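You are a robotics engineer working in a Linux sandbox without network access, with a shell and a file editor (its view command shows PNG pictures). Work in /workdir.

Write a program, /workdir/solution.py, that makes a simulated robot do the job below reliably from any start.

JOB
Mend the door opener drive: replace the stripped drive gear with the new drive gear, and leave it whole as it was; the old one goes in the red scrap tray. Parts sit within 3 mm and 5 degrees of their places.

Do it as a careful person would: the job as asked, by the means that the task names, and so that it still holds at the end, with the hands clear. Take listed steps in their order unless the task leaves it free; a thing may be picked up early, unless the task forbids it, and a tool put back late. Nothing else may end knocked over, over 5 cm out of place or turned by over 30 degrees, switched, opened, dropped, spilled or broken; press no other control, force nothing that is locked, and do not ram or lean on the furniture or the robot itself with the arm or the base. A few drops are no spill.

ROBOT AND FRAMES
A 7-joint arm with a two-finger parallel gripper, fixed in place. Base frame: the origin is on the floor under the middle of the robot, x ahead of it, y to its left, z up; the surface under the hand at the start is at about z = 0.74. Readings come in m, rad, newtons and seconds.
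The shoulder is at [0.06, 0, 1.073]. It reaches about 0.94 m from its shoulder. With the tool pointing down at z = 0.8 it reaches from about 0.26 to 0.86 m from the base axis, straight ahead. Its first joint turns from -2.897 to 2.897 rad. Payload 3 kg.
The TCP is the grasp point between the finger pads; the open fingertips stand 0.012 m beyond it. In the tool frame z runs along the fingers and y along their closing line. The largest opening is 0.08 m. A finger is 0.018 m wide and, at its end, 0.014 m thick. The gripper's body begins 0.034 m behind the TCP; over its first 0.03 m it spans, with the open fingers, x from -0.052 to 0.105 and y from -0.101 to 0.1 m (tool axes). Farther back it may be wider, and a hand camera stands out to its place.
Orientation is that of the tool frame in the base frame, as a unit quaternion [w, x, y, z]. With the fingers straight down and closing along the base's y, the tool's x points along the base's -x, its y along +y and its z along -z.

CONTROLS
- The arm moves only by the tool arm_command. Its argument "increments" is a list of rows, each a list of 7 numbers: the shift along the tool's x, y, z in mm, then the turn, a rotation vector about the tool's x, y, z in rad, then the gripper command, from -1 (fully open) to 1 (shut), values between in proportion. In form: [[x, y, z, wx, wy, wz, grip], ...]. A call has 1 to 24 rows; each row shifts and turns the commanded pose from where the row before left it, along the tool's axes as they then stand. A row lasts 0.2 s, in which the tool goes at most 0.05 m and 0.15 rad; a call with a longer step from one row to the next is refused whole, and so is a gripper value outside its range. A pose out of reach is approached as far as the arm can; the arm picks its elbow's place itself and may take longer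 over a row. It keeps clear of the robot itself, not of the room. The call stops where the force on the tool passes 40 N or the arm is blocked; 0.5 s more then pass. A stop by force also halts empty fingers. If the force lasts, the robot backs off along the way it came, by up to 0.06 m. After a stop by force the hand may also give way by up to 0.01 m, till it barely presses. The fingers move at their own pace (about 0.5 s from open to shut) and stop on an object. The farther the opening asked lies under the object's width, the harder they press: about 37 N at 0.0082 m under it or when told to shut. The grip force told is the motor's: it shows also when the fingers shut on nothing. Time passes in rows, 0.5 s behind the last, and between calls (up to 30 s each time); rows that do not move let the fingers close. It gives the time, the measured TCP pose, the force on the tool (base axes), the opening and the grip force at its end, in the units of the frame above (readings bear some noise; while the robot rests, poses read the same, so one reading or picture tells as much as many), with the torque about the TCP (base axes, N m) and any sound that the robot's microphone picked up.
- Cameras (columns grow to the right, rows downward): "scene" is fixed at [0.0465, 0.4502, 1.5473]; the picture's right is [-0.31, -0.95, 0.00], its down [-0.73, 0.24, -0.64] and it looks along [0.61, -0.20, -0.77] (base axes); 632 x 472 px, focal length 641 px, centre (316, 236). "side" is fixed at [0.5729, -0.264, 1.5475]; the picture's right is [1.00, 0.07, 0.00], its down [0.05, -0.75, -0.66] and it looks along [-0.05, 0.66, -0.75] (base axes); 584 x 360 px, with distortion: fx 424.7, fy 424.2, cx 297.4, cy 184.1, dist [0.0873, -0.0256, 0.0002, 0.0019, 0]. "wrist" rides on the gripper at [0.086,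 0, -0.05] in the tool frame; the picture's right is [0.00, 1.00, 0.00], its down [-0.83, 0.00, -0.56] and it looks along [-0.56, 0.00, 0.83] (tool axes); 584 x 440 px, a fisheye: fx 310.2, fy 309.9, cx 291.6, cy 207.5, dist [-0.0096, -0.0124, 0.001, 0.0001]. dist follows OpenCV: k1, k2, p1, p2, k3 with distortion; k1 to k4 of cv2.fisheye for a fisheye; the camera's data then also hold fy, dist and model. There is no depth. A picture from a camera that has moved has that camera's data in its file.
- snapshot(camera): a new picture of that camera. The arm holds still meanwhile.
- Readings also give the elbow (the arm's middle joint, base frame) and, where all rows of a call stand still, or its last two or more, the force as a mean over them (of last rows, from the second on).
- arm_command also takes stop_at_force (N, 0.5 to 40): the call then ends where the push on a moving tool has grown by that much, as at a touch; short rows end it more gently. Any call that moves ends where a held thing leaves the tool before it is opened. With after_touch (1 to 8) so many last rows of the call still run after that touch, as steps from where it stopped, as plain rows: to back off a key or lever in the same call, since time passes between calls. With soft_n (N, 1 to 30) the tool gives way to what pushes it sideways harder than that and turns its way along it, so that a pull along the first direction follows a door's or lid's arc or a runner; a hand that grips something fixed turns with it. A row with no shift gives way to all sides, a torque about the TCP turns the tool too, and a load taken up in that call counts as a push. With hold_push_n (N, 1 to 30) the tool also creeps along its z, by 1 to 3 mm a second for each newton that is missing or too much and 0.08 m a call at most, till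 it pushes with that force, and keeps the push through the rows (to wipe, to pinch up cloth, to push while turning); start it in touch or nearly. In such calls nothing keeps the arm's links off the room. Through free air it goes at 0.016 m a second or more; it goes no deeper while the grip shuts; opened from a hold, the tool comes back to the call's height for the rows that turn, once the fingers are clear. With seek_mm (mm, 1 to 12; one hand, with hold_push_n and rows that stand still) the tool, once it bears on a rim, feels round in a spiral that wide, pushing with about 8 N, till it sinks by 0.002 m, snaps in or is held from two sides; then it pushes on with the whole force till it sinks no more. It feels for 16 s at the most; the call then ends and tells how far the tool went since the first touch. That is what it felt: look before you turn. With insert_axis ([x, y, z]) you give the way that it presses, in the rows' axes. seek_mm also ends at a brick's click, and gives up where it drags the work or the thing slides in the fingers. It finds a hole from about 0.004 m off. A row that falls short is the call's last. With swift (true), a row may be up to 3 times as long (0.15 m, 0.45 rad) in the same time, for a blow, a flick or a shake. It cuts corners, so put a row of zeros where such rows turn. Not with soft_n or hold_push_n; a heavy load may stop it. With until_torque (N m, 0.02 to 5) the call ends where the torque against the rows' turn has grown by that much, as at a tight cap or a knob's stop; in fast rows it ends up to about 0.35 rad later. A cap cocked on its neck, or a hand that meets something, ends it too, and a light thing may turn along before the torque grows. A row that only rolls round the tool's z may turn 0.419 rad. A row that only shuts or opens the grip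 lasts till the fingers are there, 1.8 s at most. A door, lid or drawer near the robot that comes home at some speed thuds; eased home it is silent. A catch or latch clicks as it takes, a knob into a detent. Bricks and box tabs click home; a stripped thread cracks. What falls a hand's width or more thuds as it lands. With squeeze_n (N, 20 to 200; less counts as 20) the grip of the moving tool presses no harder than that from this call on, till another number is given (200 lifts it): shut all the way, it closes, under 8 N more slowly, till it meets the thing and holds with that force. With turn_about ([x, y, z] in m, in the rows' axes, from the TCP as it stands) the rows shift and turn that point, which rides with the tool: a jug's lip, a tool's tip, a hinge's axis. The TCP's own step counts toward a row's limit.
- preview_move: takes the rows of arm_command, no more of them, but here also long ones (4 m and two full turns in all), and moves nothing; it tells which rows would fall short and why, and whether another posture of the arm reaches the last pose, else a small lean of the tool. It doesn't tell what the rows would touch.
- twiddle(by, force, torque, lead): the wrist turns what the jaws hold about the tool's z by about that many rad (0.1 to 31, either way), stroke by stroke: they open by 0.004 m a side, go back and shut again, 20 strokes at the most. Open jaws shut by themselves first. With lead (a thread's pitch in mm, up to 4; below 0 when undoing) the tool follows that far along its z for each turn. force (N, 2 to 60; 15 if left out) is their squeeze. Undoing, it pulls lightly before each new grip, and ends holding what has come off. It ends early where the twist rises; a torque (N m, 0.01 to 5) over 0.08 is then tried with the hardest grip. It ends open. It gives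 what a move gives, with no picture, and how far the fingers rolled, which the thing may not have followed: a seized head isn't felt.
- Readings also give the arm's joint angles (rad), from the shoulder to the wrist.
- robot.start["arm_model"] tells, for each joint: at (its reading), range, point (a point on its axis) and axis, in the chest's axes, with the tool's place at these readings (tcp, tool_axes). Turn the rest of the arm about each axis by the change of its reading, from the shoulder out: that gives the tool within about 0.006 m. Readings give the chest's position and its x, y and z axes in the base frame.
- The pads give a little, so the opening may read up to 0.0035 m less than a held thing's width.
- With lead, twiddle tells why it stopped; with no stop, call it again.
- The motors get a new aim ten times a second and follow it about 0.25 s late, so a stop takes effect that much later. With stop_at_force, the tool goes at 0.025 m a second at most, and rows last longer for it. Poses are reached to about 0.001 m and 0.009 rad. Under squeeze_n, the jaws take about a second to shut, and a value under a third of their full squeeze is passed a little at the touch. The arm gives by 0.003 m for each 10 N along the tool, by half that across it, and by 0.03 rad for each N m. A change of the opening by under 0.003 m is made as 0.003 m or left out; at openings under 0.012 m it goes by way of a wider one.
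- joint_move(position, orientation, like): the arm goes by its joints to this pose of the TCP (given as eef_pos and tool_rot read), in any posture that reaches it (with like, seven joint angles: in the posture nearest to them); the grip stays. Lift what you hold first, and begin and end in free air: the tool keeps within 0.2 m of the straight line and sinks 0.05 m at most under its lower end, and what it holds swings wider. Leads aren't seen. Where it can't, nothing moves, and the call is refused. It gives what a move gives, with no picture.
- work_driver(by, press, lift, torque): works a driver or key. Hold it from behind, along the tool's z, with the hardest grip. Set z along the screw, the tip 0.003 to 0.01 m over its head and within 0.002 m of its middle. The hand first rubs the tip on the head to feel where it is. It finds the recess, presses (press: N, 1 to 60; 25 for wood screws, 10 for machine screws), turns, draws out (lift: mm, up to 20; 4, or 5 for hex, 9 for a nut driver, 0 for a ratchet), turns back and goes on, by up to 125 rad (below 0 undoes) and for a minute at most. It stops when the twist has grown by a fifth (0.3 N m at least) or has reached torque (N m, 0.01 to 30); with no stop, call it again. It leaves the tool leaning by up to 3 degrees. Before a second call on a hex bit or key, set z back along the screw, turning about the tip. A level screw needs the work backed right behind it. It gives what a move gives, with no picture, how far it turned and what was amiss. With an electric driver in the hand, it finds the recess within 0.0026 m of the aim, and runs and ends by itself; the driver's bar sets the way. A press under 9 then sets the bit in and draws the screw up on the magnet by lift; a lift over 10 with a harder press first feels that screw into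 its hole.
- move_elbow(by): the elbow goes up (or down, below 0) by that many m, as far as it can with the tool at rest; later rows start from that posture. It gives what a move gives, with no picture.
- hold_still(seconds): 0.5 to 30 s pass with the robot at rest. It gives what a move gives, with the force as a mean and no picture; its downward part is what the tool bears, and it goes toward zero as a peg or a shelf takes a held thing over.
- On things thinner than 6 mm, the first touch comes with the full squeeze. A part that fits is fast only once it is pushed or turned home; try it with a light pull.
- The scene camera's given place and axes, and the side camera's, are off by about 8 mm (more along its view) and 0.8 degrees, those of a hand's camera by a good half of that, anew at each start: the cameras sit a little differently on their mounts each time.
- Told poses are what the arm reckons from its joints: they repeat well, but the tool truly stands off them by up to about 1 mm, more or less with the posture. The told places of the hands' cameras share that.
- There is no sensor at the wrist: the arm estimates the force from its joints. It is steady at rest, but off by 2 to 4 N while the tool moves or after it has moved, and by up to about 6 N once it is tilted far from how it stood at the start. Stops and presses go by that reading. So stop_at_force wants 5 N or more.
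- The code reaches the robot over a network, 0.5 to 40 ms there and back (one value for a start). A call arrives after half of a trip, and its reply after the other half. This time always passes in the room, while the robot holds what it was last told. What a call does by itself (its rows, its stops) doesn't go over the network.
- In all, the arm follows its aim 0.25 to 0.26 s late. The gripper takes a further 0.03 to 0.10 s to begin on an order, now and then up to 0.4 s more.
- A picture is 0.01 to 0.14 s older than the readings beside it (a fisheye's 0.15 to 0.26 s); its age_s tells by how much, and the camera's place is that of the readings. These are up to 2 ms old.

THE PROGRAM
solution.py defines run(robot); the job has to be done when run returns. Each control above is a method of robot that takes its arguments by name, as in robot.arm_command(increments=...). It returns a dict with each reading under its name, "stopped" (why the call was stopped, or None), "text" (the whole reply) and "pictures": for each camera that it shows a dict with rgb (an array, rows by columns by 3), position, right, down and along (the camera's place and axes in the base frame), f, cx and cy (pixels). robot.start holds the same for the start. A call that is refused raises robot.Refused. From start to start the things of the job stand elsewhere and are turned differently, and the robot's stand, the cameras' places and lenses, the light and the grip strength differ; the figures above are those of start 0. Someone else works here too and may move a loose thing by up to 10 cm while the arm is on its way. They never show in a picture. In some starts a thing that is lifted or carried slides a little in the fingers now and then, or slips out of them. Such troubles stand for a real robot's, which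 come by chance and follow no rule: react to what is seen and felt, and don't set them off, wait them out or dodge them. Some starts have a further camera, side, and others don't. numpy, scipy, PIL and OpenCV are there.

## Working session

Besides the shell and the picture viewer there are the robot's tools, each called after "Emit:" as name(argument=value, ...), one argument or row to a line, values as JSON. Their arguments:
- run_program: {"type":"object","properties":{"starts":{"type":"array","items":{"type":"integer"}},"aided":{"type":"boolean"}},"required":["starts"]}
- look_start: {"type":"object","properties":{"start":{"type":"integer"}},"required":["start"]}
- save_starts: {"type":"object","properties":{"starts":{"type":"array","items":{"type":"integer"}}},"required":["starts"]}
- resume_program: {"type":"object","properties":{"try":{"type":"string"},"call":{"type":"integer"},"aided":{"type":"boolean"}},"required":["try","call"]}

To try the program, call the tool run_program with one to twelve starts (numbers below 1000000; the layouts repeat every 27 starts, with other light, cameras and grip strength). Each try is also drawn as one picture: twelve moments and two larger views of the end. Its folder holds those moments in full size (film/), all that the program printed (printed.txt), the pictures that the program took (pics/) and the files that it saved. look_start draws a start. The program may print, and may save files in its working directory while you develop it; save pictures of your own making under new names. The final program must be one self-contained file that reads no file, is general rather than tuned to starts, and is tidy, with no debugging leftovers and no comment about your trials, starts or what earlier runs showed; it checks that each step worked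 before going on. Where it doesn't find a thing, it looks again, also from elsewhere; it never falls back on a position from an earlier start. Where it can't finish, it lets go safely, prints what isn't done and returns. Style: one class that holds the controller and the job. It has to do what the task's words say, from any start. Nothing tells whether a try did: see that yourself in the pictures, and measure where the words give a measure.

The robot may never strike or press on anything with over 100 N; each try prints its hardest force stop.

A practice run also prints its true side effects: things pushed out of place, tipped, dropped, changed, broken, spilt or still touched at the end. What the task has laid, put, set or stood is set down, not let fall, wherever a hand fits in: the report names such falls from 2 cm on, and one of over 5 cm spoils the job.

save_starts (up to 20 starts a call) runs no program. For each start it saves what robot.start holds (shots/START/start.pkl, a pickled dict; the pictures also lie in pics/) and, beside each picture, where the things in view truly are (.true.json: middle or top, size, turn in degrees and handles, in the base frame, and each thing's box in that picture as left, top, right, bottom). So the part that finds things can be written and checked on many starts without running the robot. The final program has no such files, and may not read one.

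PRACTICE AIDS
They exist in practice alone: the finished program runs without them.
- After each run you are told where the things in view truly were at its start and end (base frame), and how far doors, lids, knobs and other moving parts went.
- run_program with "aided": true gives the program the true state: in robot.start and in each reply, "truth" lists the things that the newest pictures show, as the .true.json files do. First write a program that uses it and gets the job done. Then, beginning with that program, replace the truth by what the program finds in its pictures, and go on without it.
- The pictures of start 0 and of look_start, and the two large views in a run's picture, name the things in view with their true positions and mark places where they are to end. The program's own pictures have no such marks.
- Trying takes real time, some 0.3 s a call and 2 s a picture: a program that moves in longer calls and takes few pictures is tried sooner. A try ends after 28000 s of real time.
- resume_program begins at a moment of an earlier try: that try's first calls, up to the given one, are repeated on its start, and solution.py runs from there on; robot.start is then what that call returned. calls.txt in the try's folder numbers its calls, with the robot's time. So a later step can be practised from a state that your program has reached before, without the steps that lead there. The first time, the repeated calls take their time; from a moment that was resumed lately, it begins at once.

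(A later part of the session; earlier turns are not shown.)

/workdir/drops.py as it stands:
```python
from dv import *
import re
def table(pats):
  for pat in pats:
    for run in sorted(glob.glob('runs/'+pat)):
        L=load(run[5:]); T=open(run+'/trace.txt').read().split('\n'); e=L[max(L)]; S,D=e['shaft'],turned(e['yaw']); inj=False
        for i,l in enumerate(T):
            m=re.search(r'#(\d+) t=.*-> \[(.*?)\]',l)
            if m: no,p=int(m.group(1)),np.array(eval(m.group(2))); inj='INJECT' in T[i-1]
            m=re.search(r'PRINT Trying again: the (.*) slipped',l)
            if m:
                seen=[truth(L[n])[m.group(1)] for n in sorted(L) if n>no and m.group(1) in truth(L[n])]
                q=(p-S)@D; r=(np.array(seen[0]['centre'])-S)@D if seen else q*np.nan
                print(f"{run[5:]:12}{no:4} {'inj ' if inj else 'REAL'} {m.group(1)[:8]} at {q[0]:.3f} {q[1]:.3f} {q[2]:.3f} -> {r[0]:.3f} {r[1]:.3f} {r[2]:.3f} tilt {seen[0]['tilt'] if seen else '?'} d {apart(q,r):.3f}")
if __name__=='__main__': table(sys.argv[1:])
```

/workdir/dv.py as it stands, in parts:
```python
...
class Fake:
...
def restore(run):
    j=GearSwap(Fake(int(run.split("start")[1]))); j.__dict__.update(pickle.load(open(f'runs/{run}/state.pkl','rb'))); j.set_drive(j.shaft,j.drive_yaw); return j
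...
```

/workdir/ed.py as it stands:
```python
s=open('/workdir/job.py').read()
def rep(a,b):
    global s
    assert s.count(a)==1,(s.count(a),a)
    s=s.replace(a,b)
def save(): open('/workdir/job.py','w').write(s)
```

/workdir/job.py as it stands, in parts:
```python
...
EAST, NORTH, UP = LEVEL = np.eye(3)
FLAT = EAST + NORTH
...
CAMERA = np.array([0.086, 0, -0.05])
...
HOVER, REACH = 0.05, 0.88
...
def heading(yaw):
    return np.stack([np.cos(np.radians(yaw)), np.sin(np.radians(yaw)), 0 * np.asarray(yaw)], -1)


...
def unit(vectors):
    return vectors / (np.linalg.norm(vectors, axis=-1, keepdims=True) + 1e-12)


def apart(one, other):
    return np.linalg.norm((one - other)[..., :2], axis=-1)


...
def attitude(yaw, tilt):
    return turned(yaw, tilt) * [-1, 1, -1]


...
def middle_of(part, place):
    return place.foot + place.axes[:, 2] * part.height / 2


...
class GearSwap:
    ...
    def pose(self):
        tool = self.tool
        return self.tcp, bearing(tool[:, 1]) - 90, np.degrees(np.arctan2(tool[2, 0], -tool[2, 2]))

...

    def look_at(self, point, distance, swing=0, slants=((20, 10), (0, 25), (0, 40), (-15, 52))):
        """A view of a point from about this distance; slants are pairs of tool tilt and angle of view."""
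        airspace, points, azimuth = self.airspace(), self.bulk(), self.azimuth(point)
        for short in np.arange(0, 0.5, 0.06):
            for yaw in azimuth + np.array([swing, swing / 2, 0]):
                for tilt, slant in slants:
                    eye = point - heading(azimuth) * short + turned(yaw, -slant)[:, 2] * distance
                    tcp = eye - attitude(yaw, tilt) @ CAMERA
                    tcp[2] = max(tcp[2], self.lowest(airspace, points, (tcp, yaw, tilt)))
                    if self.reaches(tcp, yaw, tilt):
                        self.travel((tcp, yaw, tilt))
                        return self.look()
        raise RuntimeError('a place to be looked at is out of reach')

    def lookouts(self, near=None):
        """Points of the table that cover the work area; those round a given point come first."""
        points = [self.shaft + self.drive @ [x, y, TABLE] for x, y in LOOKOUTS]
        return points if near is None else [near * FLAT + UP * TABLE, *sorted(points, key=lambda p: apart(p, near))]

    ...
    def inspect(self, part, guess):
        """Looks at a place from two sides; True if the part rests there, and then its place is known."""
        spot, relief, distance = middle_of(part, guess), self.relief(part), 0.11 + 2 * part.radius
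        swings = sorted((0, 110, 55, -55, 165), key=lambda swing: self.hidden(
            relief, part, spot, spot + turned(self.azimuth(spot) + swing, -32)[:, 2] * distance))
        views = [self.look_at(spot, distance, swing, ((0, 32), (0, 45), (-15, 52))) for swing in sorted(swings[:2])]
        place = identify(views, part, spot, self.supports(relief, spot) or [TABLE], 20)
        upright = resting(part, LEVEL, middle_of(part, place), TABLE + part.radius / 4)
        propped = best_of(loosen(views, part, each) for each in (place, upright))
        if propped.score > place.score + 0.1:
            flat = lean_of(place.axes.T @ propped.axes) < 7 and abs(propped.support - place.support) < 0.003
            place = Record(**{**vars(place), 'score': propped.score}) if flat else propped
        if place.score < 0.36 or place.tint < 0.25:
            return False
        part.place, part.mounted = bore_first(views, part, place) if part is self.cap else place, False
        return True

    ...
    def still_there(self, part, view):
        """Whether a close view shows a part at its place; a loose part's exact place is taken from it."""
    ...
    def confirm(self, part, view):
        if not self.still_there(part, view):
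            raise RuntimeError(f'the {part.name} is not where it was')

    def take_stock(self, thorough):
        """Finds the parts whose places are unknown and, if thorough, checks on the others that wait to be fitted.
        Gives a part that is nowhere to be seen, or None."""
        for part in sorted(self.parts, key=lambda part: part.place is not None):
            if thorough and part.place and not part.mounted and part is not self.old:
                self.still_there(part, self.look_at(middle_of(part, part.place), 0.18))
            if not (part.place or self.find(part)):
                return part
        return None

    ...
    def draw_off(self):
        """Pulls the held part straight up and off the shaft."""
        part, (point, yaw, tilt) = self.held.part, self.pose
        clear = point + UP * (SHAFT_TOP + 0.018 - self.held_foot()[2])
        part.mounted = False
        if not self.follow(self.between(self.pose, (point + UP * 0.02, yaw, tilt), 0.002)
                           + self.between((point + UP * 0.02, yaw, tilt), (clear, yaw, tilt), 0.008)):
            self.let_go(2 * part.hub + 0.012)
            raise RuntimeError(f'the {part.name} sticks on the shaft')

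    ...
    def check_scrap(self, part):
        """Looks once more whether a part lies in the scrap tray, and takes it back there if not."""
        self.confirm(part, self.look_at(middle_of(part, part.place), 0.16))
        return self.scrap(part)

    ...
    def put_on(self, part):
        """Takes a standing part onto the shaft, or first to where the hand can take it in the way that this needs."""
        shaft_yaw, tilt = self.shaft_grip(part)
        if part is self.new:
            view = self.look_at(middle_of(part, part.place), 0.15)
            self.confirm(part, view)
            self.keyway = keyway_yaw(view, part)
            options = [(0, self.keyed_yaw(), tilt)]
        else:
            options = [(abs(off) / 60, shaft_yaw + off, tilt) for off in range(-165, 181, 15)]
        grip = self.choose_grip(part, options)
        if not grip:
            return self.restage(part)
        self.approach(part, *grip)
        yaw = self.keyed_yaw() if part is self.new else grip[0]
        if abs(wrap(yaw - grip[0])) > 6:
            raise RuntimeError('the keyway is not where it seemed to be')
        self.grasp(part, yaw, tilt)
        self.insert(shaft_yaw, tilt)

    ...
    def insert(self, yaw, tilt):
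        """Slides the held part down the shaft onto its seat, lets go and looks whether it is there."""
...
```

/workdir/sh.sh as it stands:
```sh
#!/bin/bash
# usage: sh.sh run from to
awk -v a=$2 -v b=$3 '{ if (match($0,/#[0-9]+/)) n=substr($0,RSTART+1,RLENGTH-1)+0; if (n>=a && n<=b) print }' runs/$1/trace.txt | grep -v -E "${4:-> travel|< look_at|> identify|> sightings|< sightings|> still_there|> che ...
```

Emit:
run_program(
  starts=[202,203,212,213,214,215,216,217,218,219,220,221],
  aided=true,
)

```text
start 202: the program ran to its end; ended at 375 s after 190 calls; force stops 0; side effects: none; picture: runs/036_start202/film.png
truly, at the start (base frame, m): new drive gear middle [0.504, 0.584, 0.756], turned 2.0 degrees; shaft collar middle [0.601, 0.431, 0.831], turned -45.0 degrees; limit gear middle [0.601, 0.431, 0.849], turned -45.0 degrees; retainer cap middle [0.601, 0.431, 0.869], turned -45.0 degrees; stripped drive gear middle [0.601, 0.431, 0.806], turned -135.0 degrees; red scrap tray top [0.793, 0.147, 0.744], turned -72.0 degrees
truly, at the end (base frame, m): new drive gear middle [0.601, 0.432, 0.806], turned -134.0 degrees; shaft collar middle [0.602, 0.431, 0.831], turned -46.0 degrees; limit gear middle [0.601, 0.432, 0.849], turned -45.0 degrees; retainer cap middle [0.601, 0.431, 0.869], turned -45.0 degrees; stripped drive gear middle [0.792, 0.145, 0.76], turned -139.0 degrees; red scrap tray top [0.793, 0.147, 0.744], turned -72.0 degrees; scrap tray middle [0.793, 0.147, 0.754], turned -72.0 degrees
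The drive is mended and the stripped gear is in the scrap tr

start 203: the program ran to its end; ended at 366 s after 185 calls; force stops 0; side effects: none; picture: runs/036_start203/film.png
truly, at the start (base frame, m): new drive gear middle [0.424, 0.465, 0.756], turned -154.0 degrees; shaft collar middle [0.566, 0.396, 0.831], turned -45.0 degrees; limit gear middle [0.566, 0.396, 0.849], turned -45.0 degrees; retainer cap middle [0.566, 0.396, 0.869], turned -45.0 degrees; stripped drive gear middle [0.566, 0.396, 0.806], turned -135.0 degrees; red scrap tray top [0.801, 0.242, 0.744], turned -42.0 degrees
truly, at the end (base frame, m): new drive gear middle [0.566, 0.396, 0.806], turned -135.0 degrees; shaft collar middle [0.566, 0.396, 0.831], turned 0.0 degrees; limit gear middle [0.566, 0.396, 0.849], turned -45.0 degrees; retainer cap middle [0.566, 0.396, 0.869], turned -44.0 degrees; stripped drive gear middle [0.802, 0.24, 0.76], turned 18.0 degrees; red scrap tray top [0.801, 0.242, 0.744], turned -42.0 degrees; scrap tray middle [0.801, 0.242, 0.754], turned -42.0 degrees; leaflet middle [0.765, 0.608, 0.873], turned -31.0 degrees
The drive is mended and the stripped gear is in the scrap tr

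start 212: the program ran to its end; ended at 443 s after 235 calls; force stops 0; side effects: none; picture: runs/036_start212/film.png
truly, at the start (base frame, m): new drive gear middle [0.529, 0.568, 0.756], turned -130.0 degrees; shaft collar middle [0.495, 0.396, 0.831], turned -45.0 degrees; limit gear middle [0.495, 0.396, 0.849], turned -45.0 degrees; retainer cap middle [0.495, 0.396, 0.869], turned -45.0 degrees; stripped drive gear middle [0.495, 0.396, 0.806], turned -135.0 degrees; red scrap tray top [0.733, 0.219, 0.744], turned -10.0 degrees
truly, at the end (base frame, m): new drive gear middle [0.495, 0.396, 0.806], turned -135.0 degrees; shaft collar middle [0.495, 0.397, 0.831], turned -45.0 degrees; limit gear middle [0.495, 0.396, 0.849], turned -45.0 degrees; retainer cap middle [0.495, 0.396, 0.869], turned -46.0 degrees; stripped drive gear middle [0.733, 0.218, 0.76], turned 153.0 degrees; red scrap tray top [0.733, 0.219, 0.744], turned -10.0 degrees; scrap tray middle [0.733, 0.219, 0.754], turned -10.0 degrees; leaflet middle [0.808, 0.569, 0.873], turned -47.0 degrees
The drive is mended and the stripped gear is in the scrap tr

start 213: the program ran to its end; ended at 367 s after 185 calls; force stops 0; side effects: none; picture: runs/036_start213/film.png
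truly, at the start (base frame, m): new drive gear middle [0.444, 0.459, 0.756], turned 105.0 degrees; shaft collar middle [0.566, 0.396, 0.831], turned -45.0 degrees; limit gear middle [0.566, 0.396, 0.849], turned -45.0 degrees; retainer cap middle [0.566, 0.396, 0.869], turned -45.0 degrees; stripped drive gear middle [0.566, 0.396, 0.806], turned -135.0 degrees; red scrap tray top [0.756, 0.187, 0.744], turned -64.0 degrees
truly, at the end (base frame, m): new drive gear middle [0.566, 0.396, 0.806], turned -135.0 degrees; shaft collar middle [0.566, 0.396, 0.831], turned -45.0 degrees; limit gear middle [0.566, 0.396, 0.849], turned -45.0 degrees; retainer cap middle [0.566, 0.396, 0.869], turned -46.0 degrees; stripped drive gear middle [0.756, 0.185, 0.76], turned 35.0 degrees; red scrap tray top [0.756, 0.187, 0.744], turned -64.0 degrees; scrap tray middle [0.756, 0.187, 0.754], turned -64.0 degrees; leaflet middle [0.722, 0.589, 0.873], turned -35.0 degrees
The drive is mended and the stripped gear is in the scrap tr

start 214: the program ran to its end; ended at 429 s after 208 calls; force stops 0; side effects: none; picture: runs/036_start214/film.png
truly, at the start (base frame, m): new drive gear middle [0.316, 0.571, 0.756], turned 12.0 degrees; shaft collar middle [0.389, 0.431, 0.831], turned -45.0 degrees; limit gear middle [0.389, 0.431, 0.849], turned -45.0 degrees; retainer cap middle [0.389, 0.431, 0.869], turned -45.0 degrees; stripped drive gear middle [0.389, 0.431, 0.806], turned -135.0 degrees; red scrap tray top [0.661, 0.219, 0.744], turned -47.0 degrees
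truly, at the end (base frame, m): new drive gear middle [0.389, 0.431, 0.806], turned -135.0 degrees; shaft collar middle [0.389, 0.432, 0.831], turned -45.0 degrees; limit gear middle [0.389, 0.431, 0.849], turned -45.0 degrees; retainer cap middle [0.389, 0.431, 0.869], turned -45.0 degrees; stripped drive gear middle [0.658, 0.218, 0.76], turned -130.0 degrees; red scrap tray top [0.661, 0.219, 0.744], turned -47.0 degrees; scrap tray middle [0.661, 0.219, 0.754], turned -47.0 degrees
The drive is mended and the stripped gear is in the scrap tr

start 215: the program ran to its end; ended at 343 s after 169 calls; force stops 0; side effects: none; picture: runs/036_start215/film.png
truly, at the start (base frame, m): new drive gear middle [0.461, 0.667, 0.756], turned -120.0 degrees; shaft collar middle [0.495, 0.396, 0.831], turned -45.0 degrees; limit gear middle [0.495, 0.396, 0.849], turned -45.0 degrees; retainer cap middle [0.495, 0.396, 0.869], turned -45.0 degrees; stripped drive gear middle [0.495, 0.396, 0.806], turned -135.0 degrees; red scrap tray top [0.718, 0.153, 0.744], turned -30.0 degrees
truly, at the end (base frame, m): new drive gear middle [0.495, 0.395, 0.806], turned -135.0 degrees; shaft collar middle [0.495, 0.396, 0.831], turned -45.0 degrees; limit gear middle [0.495, 0.396, 0.849], turned -45.0 degrees; retainer cap middle [0.495, 0.396, 0.869], turned -45.0 degrees; stripped drive gear middle [0.719, 0.153, 0.76], turned -137.0 degrees; red scrap tray top [0.718, 0.153, 0.744], turned -30.0 degrees; scrap tray middle [0.718, 0.153, 0.754], turned -30.0 degrees; leaflet middle [0.772, 0.487, 0.873], turned -28.0 degrees
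The drive is mended and the stripped gear is in the scrap tr

start 216: the program ran to its end; ended at 370 s after 188 calls; force stops 0; side effects: none; picture: runs/036_start216/film.png
truly, at the start (base frame, m): new drive gear middle [0.52, 0.56, 0.756], turned 30.0 degrees; limit gear middle [0.495, 0.325, 0.849], turned -45.0 degrees; retainer cap middle [0.495, 0.325, 0.869], turned -45.0 degrees; stripped drive gear middle [0.495, 0.325, 0.806], turned -135.0 degrees; red scrap tray top [0.688, 0.13, 0.744], turned -54.0 degrees
truly, at the end (base frame, m): new drive gear middle [0.495, 0.325, 0.806], turned -134.0 degrees; shaft collar middle [0.495, 0.325, 0.831], turned -45.0 degrees; limit gear middle [0.495, 0.325, 0.849], turned -44.0 degrees; retainer cap middle [0.495, 0.325, 0.869], turned -45.0 degrees; stripped drive gear middle [0.687, 0.13, 0.76], turned 111.0 degrees; red scrap tray top [0.688, 0.13, 0.744], turned -54.0 degrees; scrap tray middle [0.688, 0.13, 0.754], turned -54.0 degrees; leaflet middle [0.827, 0.455, 0.873], turned -52.0 degrees
The drive is mended and the stripped gear is in the scrap tr

start 217: the program ran to its end; ended at 529 s after 269 calls; force stops 1, the hardest at 53 N; side effects: none; picture: runs/036_start217/film.png
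truly, at the start (base frame, m): new drive gear middle [0.425, 0.734, 0.756], turned -157.0 degrees; shaft collar middle [0.53, 0.502, 0.831], turned -45.0 degrees; limit gear middle [0.53, 0.502, 0.849], turned -45.0 degrees; retainer cap middle [0.53, 0.502, 0.869], turned -45.0 degrees; stripped drive gear middle [0.53, 0.502, 0.806], turned -135.0 degrees; red scrap tray top [0.731, 0.228, 0.744], turned -23.0 degrees
truly, at the end (base frame, m): new drive gear middle [0.531, 0.502, 0.806], turned -136.0 degrees; shaft collar middle [0.53, 0.502, 0.831], turned -45.0 degrees; limit gear middle [0.53, 0.502, 0.849], turned -45.0 degrees; retainer cap middle [0.53, 0.502, 0.869], turned -46.0 degrees; stripped drive gear middle [0.727, 0.23, 0.76], turned -131.0 degrees; red scrap tray top [0.731, 0.228, 0.744], turned -23.0 degrees; scrap tray middle [0.731, 0.228, 0.754], turned -23.0 degrees; leaflet middle [0.774, 0.637, 0.873], turned -44.0 degrees
The drive is mended and the stripped gear is in the scrap tr

start 218: the program ran to its end; ended at 359 s after 181 calls; force stops 0; side effects: none; picture: runs/036_start218/film.png
truly, at the start (base frame, m): new drive gear middle [0.393, 0.642, 0.756], turned 93.0 degrees; shaft collar middle [0.495, 0.396, 0.831], turned -45.0 degrees; limit gear middle [0.495, 0.396, 0.849], turned -45.0 degrees; retainer cap middle [0.495, 0.396, 0.869], turned -45.0 degrees; stripped drive gear middle [0.495, 0.396, 0.806], turned -135.0 degrees; red scrap tray top [0.684, 0.145, 0.744], turned -51.0 degrees
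truly, at the end (base frame, m): new drive gear middle [0.495, 0.396, 0.806], turned -135.0 degrees; shaft collar middle [0.495, 0.397, 0.831], turned -45.0 degrees; limit gear middle [0.495, 0.396, 0.849], turned -46.0 degrees; retainer cap middle [0.495, 0.396, 0.869], turned -45.0 degrees; stripped drive gear middle [0.679, 0.148, 0.76], turned -146.0 degrees; red scrap tray top [0.684, 0.145, 0.744], turned -51.0 degrees; scrap tray middle [0.684, 0.145, 0.754], turned -51.0 degrees; leaflet middle [0.742, 0.524, 0.873], turned -27.0 degrees
The drive is mended and the stripped gear is in the scrap tr

start 219: the program ran to its end; ended at 361 s after 183 calls; force stops 0; side effects: none; picture: runs/036_start219/film.png
truly, at the start (base frame, m): new drive gear middle [0.493, 0.526, 0.756], turned 101.0 degrees; shaft collar middle [0.672, 0.431, 0.831], turned -45.0 degrees; limit gear middle [0.672, 0.431, 0.849], turned -45.0 degrees; retainer cap middle [0.672, 0.431, 0.869], turned -45.0 degrees; stripped drive gear middle [0.672, 0.431, 0.806], turned -135.0 degrees; red scrap tray top [0.798, 0.185, 0.744], turned -42.0 degrees
truly, at the end (base frame, m): new drive gear middle [0.672, 0.431, 0.806], turned -136.0 degrees; shaft collar middle [0.672, 0.431, 0.831], turned -45.0 degrees; limit gear middle [0.672, 0.431, 0.849], turned -45.0 degrees; retainer cap middle [0.672, 0.431, 0.869], turned -46.0 degrees; stripped drive gear middle [0.797, 0.183, 0.76], turned -75.0 degrees; red scrap tray top [0.798, 0.185, 0.744], turned -42.0 degrees; scrap tray middle [0.798, 0.185, 0.754], turned -42.0 degrees
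The drive is mended and the stripped gear is in the scrap tr

start 220: the program ran to its end; ended at 359 s after 185 calls; force stops 0; side effects: none; picture: runs/036_start220/film.png
truly, at the start (base frame, m): new drive gear middle [0.388, 0.424, 0.756], turned -67.0 degrees; shaft collar middle [0.495, 0.467, 0.831], turned -45.0 degrees; limit gear middle [0.495, 0.467, 0.849], turned -45.0 degrees; retainer cap middle [0.495, 0.467, 0.869], turned -45.0 degrees; stripped drive gear middle [0.495, 0.467, 0.806], turned -135.0 degrees; red scrap tray top [0.635, 0.2, 0.744], turned -35.0 degrees; scrap tray middle [0.635, 0.2, 0.754], turned -35.0 degrees
truly, at the end (base frame, m): new drive gear middle [0.495, 0.466, 0.806], turned -133.0 degrees; shaft collar middle [0.496, 0.467, 0.831], turned -45.0 degrees; limit gear middle [0.495, 0.467, 0.849], turned -45.0 degrees; retainer cap middle [0.495, 0.467, 0.869], turned -45.0 degrees; stripped drive gear middle [0.636, 0.198, 0.76], turned -131.0 degrees; red scrap tray top [0.635, 0.2, 0.744], turned -35.0 degrees; scrap tray middle [0.635, 0.2, 0.754], turned -35.0 degrees; leaflet middle [0.753, 0.565, 0.873], turned -38.0 degrees
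The drive is mended and the stripped gear is in the scrap tr

start 221: the program ran to its end; ended at 360 s after 175 calls; force stops 0; side effects: none; picture: runs/036_start221/film.png
truly, at the start (base frame, m): new drive gear middle [0.304, 0.499, 0.756], turned -146.0 degrees; shaft collar middle [0.46, 0.361, 0.831], turned -45.0 degrees; limit gear middle [0.46, 0.361, 0.849], turned -45.0 degrees; retainer cap middle [0.46, 0.361, 0.869], turned -45.0 degrees; stripped drive gear middle [0.46, 0.361, 0.806], turned -135.0 degrees; red scrap tray top [0.617, 0.104, 0.744], turned -73.0 degrees
truly, at the end (base frame, m): new drive gear middle [0.46, 0.36, 0.806], turned -137.0 degrees; shaft collar middle [0.46, 0.361, 0.831], turned -46.0 degrees; limit gear middle [0.46, 0.36, 0.849], turned -45.0 degrees; retainer cap middle [0.46, 0.361, 0.869], turned -47.0 degrees; stripped drive gear middle [0.612, 0.107, 0.76], turned -129.0 degrees; red scrap tray top [0.617, 0.104, 0.744], turned -73.0 degrees; scrap tray middle [0.617, 0.104, 0.754], turned -73.0 degrees
The drive is mended and the stripped gear is in the scrap tr
```

```bash
cd /workdir; python tr.py '036*' | cut -c1-520 | grep -v check_scrap; python drops.py '036*'; grep -n "passed\|40 N\|blocked\|force on the tool [^c]" runs/036_start217/trace.txt | cut -c1-330
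```

```text
036_start202  0.66) 
  mount:new@93 restage 
036_start203  0.69) 
  mount:shaft@106 [115: collar slipped] find insp+@122(0.453 0.437 L0 740 0.89) 
036_start212  0.73) 
  scrap:stripped@74 [81: old slipped] find insp+@88(0.453 0.287 L0 740 0.58) [107: old slipped] find insp+@114(0.559 0.190 L0 740 0.58) 
036_start213  0.70) 
  mount:new@89 restage 
036_start214  0.67) 
  mount:new@91 restage [101: new slipped] find insp+@109(0.315 0.570 L0 740 0.66) restage 
036_start215  0.67) 
036_start216  0.72) 
  mount:new@90 restage 
036_start217  0.55) 
  remove:shaft@56 [62: collar slipped] find 
  mount:new@100 restage [121: new is not where it was.] find insp-x4 insp+@151(0.513 0.751 L0 740 0.37) restage restage 
036_start218  0.61) 
  mount:new@86 restage 
036_start219  0.68) 
  mount:new@88 restage 
036_start220  0.66) 
  mount:new@86 restage 
036_start221  0.69) 
  mount:retainer@139 [141: cap is not where it was.] find insp+@148(0.290 0.501 L0 740 0.88) 
036_start203 115 REAL shaft co at -0.079 -0.006 0.855 -> -0.106 -0.051 0.748 tilt 0 d 0.052
036_start212  81 REAL stripped at 0.076 -0.108 0.855 -> 0.048 -0.106 0.756 tilt 0 d 0.028
036_start212 107 REAL stripped at 0.209 -0.108 0.807 -> 0.192 -0.101 0.756 tilt 0 d 0.019
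036_start214 101 REAL new driv at -0.152 0.046 0.808 -> -0.151 0.046 0.756 tilt 0 d 0.001
036_start217  62 REAL shaft co at 0.000 0.000 0.878 -> -0.000 -0.000 0.831 tilt 0 d 0.001
249:          #62 t=132 arm 17r  -> [0.5307, 0.5024, 0.8781] F[3.4, 1.2, -4.5] o0.0123 stopped in row 17: the force on the tool passed its limit at 53 N (the readings are from after the stop); the commanded pose is now the measured one 
```

```bash
cd /workdir; W=230 ./sh.sh 036_start217 56 72 'identify|loosen|travel|look_at' | head -50; echo ...;  W=200 ./sh.sh 036_start217 100 175 'identify|loosen|travel|look_at|snap' | head -120
```

```text
#56 snap
> still_there(limit gear, view56)
fit P([0.3502 0.6624 0.74  ] lean 0 brg -0 sup 0.740 sc 0.76)
< still_there = True
< remove = False
> take_stock(False)
> remove(limit gear)
< remove = True
> persist(remove, shaft collar)
> take_stock(False)
> remove(shaft collar)
> take_off(shaft collar)
> approach(shaft collar, 405, 0, 0.039)
#57 t=124 14r  -> [0.5302, 0.5018, 0.9046] F[-0.4, -1.2, -1.5] o0.038  
#58 snap
> still_there(shaft collar, view58)
fit P([0.53   0.5023 0.823 ] lean 0 brg 0 sup 0.823 sc 0.61)
< still_there = True
> grasp(shaft collar, 405, 0)
#59 t=125 3r {10} -> [0.5304, 0.5022, 0.8943] F[-0.7, -2.3, -1.3] o0.038  
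#60 t=128 12r {8} -> [0.5306, 0.5026, 0.8401] F[-0.2, -2.2, -1.7] o0.038  
#61 t=128 1r  -> [0.5306, 0.5026, 0.8402] F[0.0, -2.2, -1.6] o0.0205  
> draw_off()
#62 t=132 17r  -> [0.5307, 0.5024, 0.8781] F[3.4, 1.2, -4.5] o0.0123 STOP 17: the force on the tool passed its limit at 53 N (the readings are from after the stop); the commanded pose is now the measured one 
! draw_off: RuntimeError('the shaft collar slipped out of the fingers')
! grasp: RuntimeError('the shaft collar slipped out of the fingers')
! take_off: RuntimeError('the shaft collar slipped out of the fingers')
! remove: RuntimeError('the shaft collar slipped out of the fingers')
PRINT Trying again: the shaft collar slipped out of the fingers.
> take_stock(True)
> find(shaft collar)
#63 t=134 1r  -> [0.5298, 0.5019, 0.8791] F[0.5, -0.6, -1.9] o0.0443  
> on_shaft(shaft collar)
#64 t=136 7r  -> [0.53, 0.5015, 0.9122] F[0.5, -2.3, -1.0] o0.0443  
#65 snap
best P([0.5296 0.502  0.824 ] lean 0 brg 0 sup 0.823 sc 0.60)
< on_shaft = True
< find = True
#66 t=139 11r  -> [0.4123, 0.6149, 0.8617] F[-0.6, -1.6, -0.5] o0.0443  
#67 snap
> still_there(retainer cap, view67)
fit P([0.4067 0.6061 0.74  ] lean 0 brg -0 sup 0.740 sc 1.07)
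< still_there = True
#68 t=142 8r  -> [0.3539, 0.6717, 0.863] F[-0.7, -2.1, -1.2] o0.0443  
#69 snap
> still_there(limit gear, view69)
fit P([0.3505 0.6629 0.74  ] lean 0 brg -0 sup 0.740 sc 0.64)
< still_there = True
#70 t=144 8r  -> [0.4124, 0.7083, 0.8439] F[-0.4, -1.0, -0.9] o0.0443  
#71 snap
...
> tray_in(view100, arr)
< tray_in = tray([0.7293 0.2267 0.768 ] 156 0.65)
< scrap = True
> persist(set_aside, retainer cap)
> take_stock(False)
> set_aside(retainer cap)
< set_aside = True
> persist(set_aside, limit gear)
> take_stock(False)
> set_aside(limit gear)
< set_aside = True
> persist(set_aside, shaft collar)
> take_stock(False)
> set_aside(shaft collar)
< set_aside = True
> persist(mount, new drive gear)
> take_stock(False)
> mount(new drive gear)
> set_aside(new drive gear)
< set_aside = True
> set_aside(new drive gear)
< set_aside = True
> put_on(new drive gear)
#101 t=215 24r  -> [0.4171, 0.7156, 0.819] F[0.8, -1.0, -1.8] o0.0443  
#102 t=216 2r  -> [0.4175, 0.7154, 0.8193] F[0.7, -1.1, -1.8] o0.0443  
#103 t=217 2r {10} -> [0.4162, 0.7147, 0.8233] F[-0.2, -1.1, -1.9] o0.0443  
> still_there(new drive gear, view104)
fit P([0.4258 0.7345 0.74  ] lean 0 brg 0 sup 0.740 sc 0.38)
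< still_there = True
> keyway_yaw(view104, new drive gear)
< keyway_yaw = 201
> choose_grip(new drive gear, ((0, 471, 40)))
> restage(new drive gear)
> pick_up(new drive gear, awkwardness)
> choose_grip(new drive gear, ((0.5801, 315, 0), (154.9, 315, 20), (154.9, 315, -20), (155.4, 315, 40), (155.1, 315, -30), (155.6, 315, 50)))
< choose_grip = (450, -20, 0.044)
> approach(new drive gear, 450, -20, 0.044)
#105 t=220 9r  -> [0.4258, 0.7325, 0.8222] F[0.0, -0.8, -3.4] o0.0443  
> still_there(new drive gear, view106)
fit P([0.4254 0.7347 0.74  ] lean 0 brg 0 sup 0.740 sc 0.41)
< still_there = True
> keyway_yaw(view106, new drive gear)
< keyway_yaw = 203
> grasp(new drive gear, 450, -20)
#107 t=222 4r {10} -> [0.4251, 0.7321, 0.7968] F[0.6, -0.8, -2.7] o0.0443  
#108 t=223 2r  -> [0.4251, 0.7326, 0.7968] F[0.4, -1.0, -2.3] o0.0443  
#109 t=225 6r {8} -> [0.426, 0.7333, 0.7717] F[-1.0, -2.0, -2.4] o0.0443  
#110 t=226 1r  -> [0.426, 0.7333, 0.7715] F[-0.9, -1.9, -2.1] o0.0283  
#111 t=228 5r  -> [0.4263, 0.7328, 0.7839] F[0.5, -1.2, -4.2] o0.0283  
< pick_up = (450, -20)
> put_down(<lambda>)
#112 t=231 14r  -> [0.4534, 0.6951, 0.8117] F[-2.0, 0.4, -2.1] o0.0283  
> set_down(([0.4536 0.6953 0.7717], 142.6, -20), 0.74)
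#113 t=233 4r {6} -> [0.4532, 0.6956, 0.789] F[-1.9, 0.2, -2.2] o0.0283  
#114 t=236 13r {6} -> [0.4552, 0.6954, 0.7716] F[-0.3, -0.4, -0.4] o0.0283 STOP 13
> let_go(0.0463)
#115 t=237 1r  -> [0.4552, 0.6954, 0.7715] F[-0.3, -0.5, -0.7] o0.0463  
#116 t=239 7r  -> [0.4551, 0.6957, 0.821] F[-1.5, -2.0, -0.5] o0.0463  
> still_there(new drive gear, view117)
fit P([0.454  0.6959 0.74  ] lean 0 brg 0 sup 0.740 sc 0.66)
< still_there = True
< mount = False [1.8s]
> take_stock(False)
> mount(new drive gear)
> set_aside(new drive gear)
< set_aside = True
> set_aside(new drive gear)
< set_aside = True
> put_on(new drive gear)
#118 t=243 18r  -> [0.448, 0.6868, 0.8219] F[-1.1, -2.7, -0.7] o0.0463  
> still_there(new drive gear, view119)
fit P([0.4539 0.696  0.74  ] lean 0 brg 0 sup 0.740 sc 0.54)
< still_there = True
> keyway_yaw(view119, new drive gear)
< keyway_yaw = 257
> choose_grip(new drive gear, ((0, 527, 40)))
< choose_grip = (527, 40, 0.044)
> approach(new drive gear, 527, 40, 0.044)
#120 t=249 23r  -> [0.4503, 0.6961, 0.8227] F[1.7, -2.5, -1.8] o0.0433  
> still_there(new drive gear, view121)
fit P([0.4471 0.7043 0.74  ] lean 0 brg 0 sup 0.740 sc -0.14)
< still_there = False
! approach: RuntimeError('the new drive gear is not where it was')
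! put_on: RuntimeError('the new drive gear is not where it was')
! mount: RuntimeError('the new drive gear is not where it was')
PRINT Trying again: the new drive gear is not where it was.
> take_stock(True)
> find(new drive gear)
#122 t=250 1r  -> [0.4502, 0.6962, 0.8227] F[1.8, -2.6, -1.6] o0.0433  
#123 t=256 24r  -> [0.4264, 0.6452, 0.9978] F[-0.6, -1.8, -1.1] o0.0433  
#124 t=257 1r  -> [0.4263, 0.6452, 0.998] F[-0.5, -1.8, -1.0] o0.0433  
> sightings(view125, new drive gear)
< sightings = (P([0.5136 0.7518 0.74  ] lean 0 brg 0 sup 0.740 sc 0.44), P([0.4762 0.5206 0.7855] lean 136 brg 173 sup 0.752 sc 0.24), P([0.5272 0.4588 0.7855] lean 136 brg 52 sup 0.752 sc 0.23)) [1.1
> inspect(new drive gear, P([0.5136 0.7518 0.74  ] lean 0 brg 0 sup 0.740 sc 0.44))
#126 t=261 12r  -> [0.4923, 0.7177, 0.8369] F[0.9, -0.9, -2.0] o0.0433  
#128 t=263 6r  -> [0.4929, 0.7178, 0.8371] F[0.6, -0.7, -2.7] o0.0433  
< inspect = False [4.3s]
> inspect(new drive gear, P([0.4762 0.5206 0.7855] lean 136 brg 173 sup 0.752 sc 0.24))
#130 t=270 12r  -> [0.4614, 0.5172, 0.8752] F[-0.2, -2.1, -1.6] o0.0433  
#132 t=274 13r  -> [0.4665, 0.5173, 0.8709] F[-0.4, -0.7, -2.1] o0.0433  
< inspect = False [4.3s]
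#134 t=281 13r  -> [0.4257, 0.7098, 0.9491] F[-1.5, -0.1, 0.3] o0.0433  
> sightings(view135, new drive gear)
< sightings = (P([0.6024 0.5293 0.7855] lean 136 brg -110 sup 0.752 sc 0.21), P([0.5134 0.7511 0.74  ] lean 0 brg 0 sup 0.740 sc 0.51)) [1.1s]
> inspect(new drive gear, P([0.5134 0.7511 0.74  ] lean 0 brg 0 sup 0.740 sc 0.51))
#136 t=285 10r  -> [0.4931, 0.7165, 0.8372] F[-0.6, -3.9, -3.8] o0.0433  
#138 t=287 6r  -> [0.4924, 0.7162, 0.8374] F[1.1, -2.1, -3.1] o0.0433  
< inspect = False [3.9s]
> inspect(new drive gear, P([0.6024 0.5293 0.7855] lean 136 brg -110 sup 0.752 sc 0.21))
#140 t=294 13r  -> [0.5946, 0.5148, 0.8785] F[-0.3, -0.4, -1.3] o0.0433  
#142 t=299 24r  -> [0.6032, 0.5208, 0.8778] F[-1.1, -1.4, -1.2] o0.0433  
#143 t=301 5r  -> [0.6042, 0.5221, 0.8779] F[-1.9, -0.2, -1.4] o0.0433  
< inspect = False [3.7s]
#145 t=309 24r  -> [0.2841, 0.617, 0.9985] F[-0.4, 0.0, -0.7] o0.0433  
#146 t=310 1r  -> [0.2841, 0.617, 0.9985] F[-0.5, -0.2, -0.6] o0.0433  
> sightings(view147, new drive gear)
< sightings = (P([0.5142 0.7517 0.74  ] lean 0 brg 0 sup 0.740 sc 0.44), P([0.4602 0.5108 0.7855] lean 136 brg 97 sup 0.752 sc 0.24), P([0.7363 0.5607 0.7735] lean 136 brg -135 sup 0.740 sc 0.28), P([
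> inspect(new drive gear, P([0.5142 0.7517 0.74  ] lean 0 brg 0 sup 0.740 sc 0.44))
#148 t=315 15r  -> [0.4937, 0.7159, 0.8365] F[0.7, -1.3, -4.8] o0.0433  
#150 t=317 6r  -> [0.493, 0.7175, 0.8371] F[1.1, -1.5, -3.9] o0.0433  
```

```bash
cd /workdir; cat > e.py <<'E'
from ed import *
rep("(clear, yaw, tilt), 0.008)):","(clear, yaw, tilt), 0.005)):")
rep("for yaw in azimuth + np.array([swing, swing / 2, 0]):","for yaw in azimuth + swing * np.array([1, 1.4, 0.5, 0]):")
rep('''        views = [self.look_at(spot, distance, swing, ((0, 32), (0, 45), (-15, 52))) for swing in sorted(swings[:2])]
''','''        slants = (0, 32), (45, -25), (0, 45), (-15, 52)
        views = [self.look_at(spot, distance, swing, slants) for swing in sorted(swings[:2])]
''')
save()
E
python e.py; cat > o45.py <<'E'
from dv import *
j=restore('036_start217'); j.held=None; j.reading=Fake(1).start; j.gap=.044
j.look=lambda:None
for r in (.5,.6,.7,.74,.78,.82,.86,.89):
  out=[]
  for d in (.135,.173):
    for swing in (0,110,55,-55,165):
        p=j.shoulder*FLAT+heading(66)*r+UP*.75
        def travel(pose):
            eye=pose[0]+attitude(*pose[1:])@CAMERA; e=eye-p
            out.append(f'{pose[1]-66:.0f}/{pose[2]}:{np.degrees(np.arccos(unit(e)[2])):.0f}@{np.linalg.norm(e):.2f}')
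        j.travel=travel; j.look_at(p,d,swing,((0, 32), (45, -25), (0, 45), (-15, 52)))
    out.append('|')
  print(r,' '.join(out))
E
python o45.py; cat > solution.py <<'E'
import sys
sys.path.insert(0, '/workdir')
import tracer, hooks, job, numpy as np
def hook(j):
    for p,xy in ((j.cap,(.4067,.6061)),(j.limit,(.3505,.6629)),(j.collar,(.407,.70)),(j.new,(.454,.696))):
        p.mounted=False; p.place=None; p.seen=np.r_[xy,.74]
    j.snapped=False; j.run()
def run(robot): tracer.run(robot,hook,state='036_start217')
E
```

```text
0.5 0/0:32@0.14 110/0:32@0.14 55/0:32@0.14 -55/0:32@0.14 165/0:32@0.14 | 0/0:32@0.17 110/0:32@0.17 55/0:32@0.17 -55/0:32@0.17 165/0:32@0.17 |
0.6 0/0:32@0.14 110/0:32@0.14 55/0:32@0.14 -55/0:32@0.14 165/0:32@0.14 | 0/0:32@0.17 110/0:32@0.17 55/0:32@0.17 -55/0:32@0.17 165/0:32@0.17 |
0.7 0/0:32@0.14 110/0:32@0.14 55/0:32@0.14 -55/0:32@0.14 165/0:32@0.14 | 0/0:32@0.17 110/0:32@0.17 55/0:32@0.17 -55/0:32@0.17 165/0:32@0.17 |
0.74 0/0:32@0.14 110/0:32@0.14 55/0:32@0.14 -55/0:32@0.14 165/0:32@0.14 | 0/0:32@0.17 110/0:32@0.17 55/0:32@0.17 -55/0:32@0.17 165/0:32@0.17 |
0.78 0/0:32@0.14 110/0:32@0.14 55/0:32@0.14 -55/0:32@0.14 165/0:32@0.14 | 0/0:32@0.17 110/0:32@0.17 55/0:32@0.17 -55/0:32@0.17 165/0:32@0.17 |
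0.82 0/-15:52@0.13 110/45:22@0.15 55/-15:52@0.14 -55/-15:52@0.13 165/45:22@0.15 | 0/0:45@0.17 110/45:25@0.17 55/0:45@0.17 -55/0:45@0.17 0/0:45@0.17 |
0.86 -0/-15:52@0.13 154/45:22@0.15 -0/-15:52@0.13 -0/-15:52@0.13 165/45:22@0.15 | -0/-15:52@0.17 154/45:25@0.17 27/-15:52@0.17 -28/-15:52@0.17 165/45:25@0.17 |
0.89 0/-15:63@0.19 154/45:22@0.15 55/-15:61@0.17 -55/-15:61@0.17 165/45:22@0.15 | 0/-15:52@0.17 154/45:25@0.17 0/-15:52@0.17 0/-15:52@0.17 165/45:25@0.17 |
```

Emit:
resume_program(
  try="036_start217",
  call=124,
  aided=true,
)

```text
start 217: the program ran to its end; ended at 568 s after 163 calls; force stops 1, the hardest at 53 N; side effects: none; picture: runs/037_start217/film.png
truly, at the start (base frame, m): new drive gear middle [0.425, 0.734, 0.756], turned -157.0 degrees; shaft collar middle [0.53, 0.502, 0.831], turned -45.0 degrees; limit gear middle [0.53, 0.502, 0.849], turned -45.0 degrees; retainer cap middle [0.53, 0.502, 0.869], turned -45.0 degrees; stripped drive gear middle [0.53, 0.502, 0.806], turned -135.0 degrees; red scrap tray top [0.731, 0.228, 0.744], turned -23.0 degrees
truly, at the end (base frame, m): new drive gear middle [0.53, 0.503, 0.806], turned -135.0 degrees; shaft collar middle [0.531, 0.502, 0.831], turned -45.0 degrees; limit gear middle [0.53, 0.502, 0.849], turned -45.0 degrees; retainer cap middle [0.53, 0.502, 0.869], turned -45.0 degrees; stripped drive gear middle [0.727, 0.23, 0.76], turned -131.0 degrees; red scrap tray top [0.731, 0.228, 0.744], turned -23.0 degrees; scrap tray middle [0.731, 0.228, 0.754], turned -23.0 degrees; leaflet middle [0.774, 0.637, 0.873], turned -44.0 degrees
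The drive is mended and the stripped gear is in the scrap tr
```

```bash
cd /workdir; python tr.py '037*' | cut -c1-600; grep -n -A22 "> inspect(new" runs/037_start217/trace.txt | grep "travel(\|identify\|loosen =\|< inspect" | cut -c1-150 | head -20; grep -n "fit P\|keyway_yaw =\|< choose\|> set_down" runs/037_start217/trace.txt | cut -c1-130 | head -30
```

```text
037_start217 
  remove:retainer@ find insp+@7(0.407 0.606 L0 740 1.06) find insp+@14(0.351 0.663 L0 740 0.73) find insp+@21(0.396 0.550 L0 740 1.06) find insp+@29(0.513 0.751 L0 740 0.56) 
  mount:new@32 restage restage 
  mount:shaft@82 [92: collar slipped] find insp+@99(0.391 0.548 L0 740 1.07) 
  check_scrap:stripped@157 [161: DONE] cpu 34
124-          > travel(([0.4927 0.7173 0.837 ], 58.9, -15))
129-          > travel(([0.4308 0.6983 0.8171], 212.9, 45))
134-        > identify((view26, view29), new drive gear, [0.5136 0.7518 0.7565], (0.74), 20)
135-        < identify = P([0.5128 0.751  0.74  ] lean 0 brg 0 sup 0.740 sc 0.56)
137-        < loosen = P([0.5121 0.7501 0.7416] lean 0 brg 0 sup 0.742 sc 0.58) [1.2s]
139-        < loosen = P([0.5121 0.7501 0.7416] lean 0 brg 0 sup 0.742 sc 0.58) [1.2s]
140-      < inspect = True [4.2s]
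191:        fit P([0.5135 0.7515 0.74  ] lean 0 brg 0 sup 0.740 sc 0.34)
194:      < keyway_yaw = 252
199:          < choose_grip = (570, 50, 0.044)
206:              fit P([0.5128 0.7509 0.74  ] lean 0 brg 0 sup 0.740 sc 0.87)
209:            < keyway_yaw = 252
220:            > set_down(([0.4595 0.6643 0.7725], 153.6, 49.87), 0.74)
228:                fit P([0.4641 0.6623 0.74  ] lean 0 brg -0 sup 0.740 sc 0.89)
244:        fit P([0.4633 0.6621 0.74  ] lean 0 brg -0 sup 0.740 sc 0.69)
247:      < keyway_yaw = 195
252:          < choose_grip = (420, 0, 0.044)
258:              fit P([0.4633 0.6621 0.74  ] lean 0 brg -0 sup 0.740 sc 0.54)
261:            < keyway_yaw = 195
271:          > set_down(([0.4638 0.6622 0.7698], 118.6, 0), 0.74)
279:              fit P([0.4651 0.663  0.74  ] lean 0 brg 0 sup 0.740 sc 0.66)
295:        fit P([0.4646 0.6632 0.74  ] lean 0 brg 0 sup 0.740 sc 0.73)
298:      < keyway_yaw = 254
300:      < choose_grip = (524, 40, 0.044)
306:          fit P([0.4649 0.6634 0.74  ] lean 0 brg 0 sup 0.740 sc 0.87)
309:        < keyway_yaw = 254
322:          fit P([0.5306 0.5024 0.8893] lean 0 brg -91 sup 0.000 sc 0.35)
338:          < keyway_yaw = 227
353:      < choose_grip = (405, 0, 0.037)
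359:          fit P([0.396  0.5503 0.74  ] lean 0 brg 0 sup 0.740 sc 1.21)
414:      fit P([0.4069 0.6058 0.74  ] lean 0 brg 0 sup 0.740 sc 1.06)
422:      fit P([0.3508 0.6629 0.74  ] lean 0 brg 0 sup 0.740 sc 0.64)
431:      < choose_grip = (405, 0, 0.037)
437:          fit P([0.3908 0.5486 0.74  ] lean 0 brg 0 sup 0.740 sc 1.20)
451:          fit P([0.5307 0.5037 0.8906] lean 0 brg 48 sup 0.000 sc 0.99)
477:      < choose_grip = (405, 0, 0.036)
483:          fit P([0.3505 0.6626 0.74  ] lean 0 brg 0 sup 0.740 sc 0.77)
```

```bash
cd /workdir; cat > e.py <<'E'
from ed import *
rep("slants=((20, 10), (0, 25), (0, 40), (-15, 52))):","slants=((20, 10), (0, 25), (45, -25), (0, 40), (-15, 52))):")
rep('''    def lookouts(self, near=None):
''','''    def glance(self, part):
        """A close view of a part's place; near the end of its reach the arm gets over it with the hand turned round."""
        spot = middle_of(part, part.place)
        return self.look_at(spot, 0.16, 110 if apart(spot, self.shoulder) > REACH - 0.06 else 0)

    def lookouts(self, near=None):
''')
rep("self.still_there(part, self.look_at(middle_of(part, part.place), 0.18))","self.still_there(part, self.glance(part))")
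rep("self.confirm(part, self.look_at(middle_of(part, part.place), 0.16))","self.confirm(part, self.glance(part))")
rep("view = self.look_at(middle_of(part, part.place), 0.15)","view = self.glance(part)")
save()
E
python e.py; awk 'length>120' job.py; cat > solution.py <<'E'
import sys
sys.path.insert(0, '/workdir')
import tracer
def run(robot): tracer.run(robot,drop=0.25,most=2)
E
```

```text
(no output)
```

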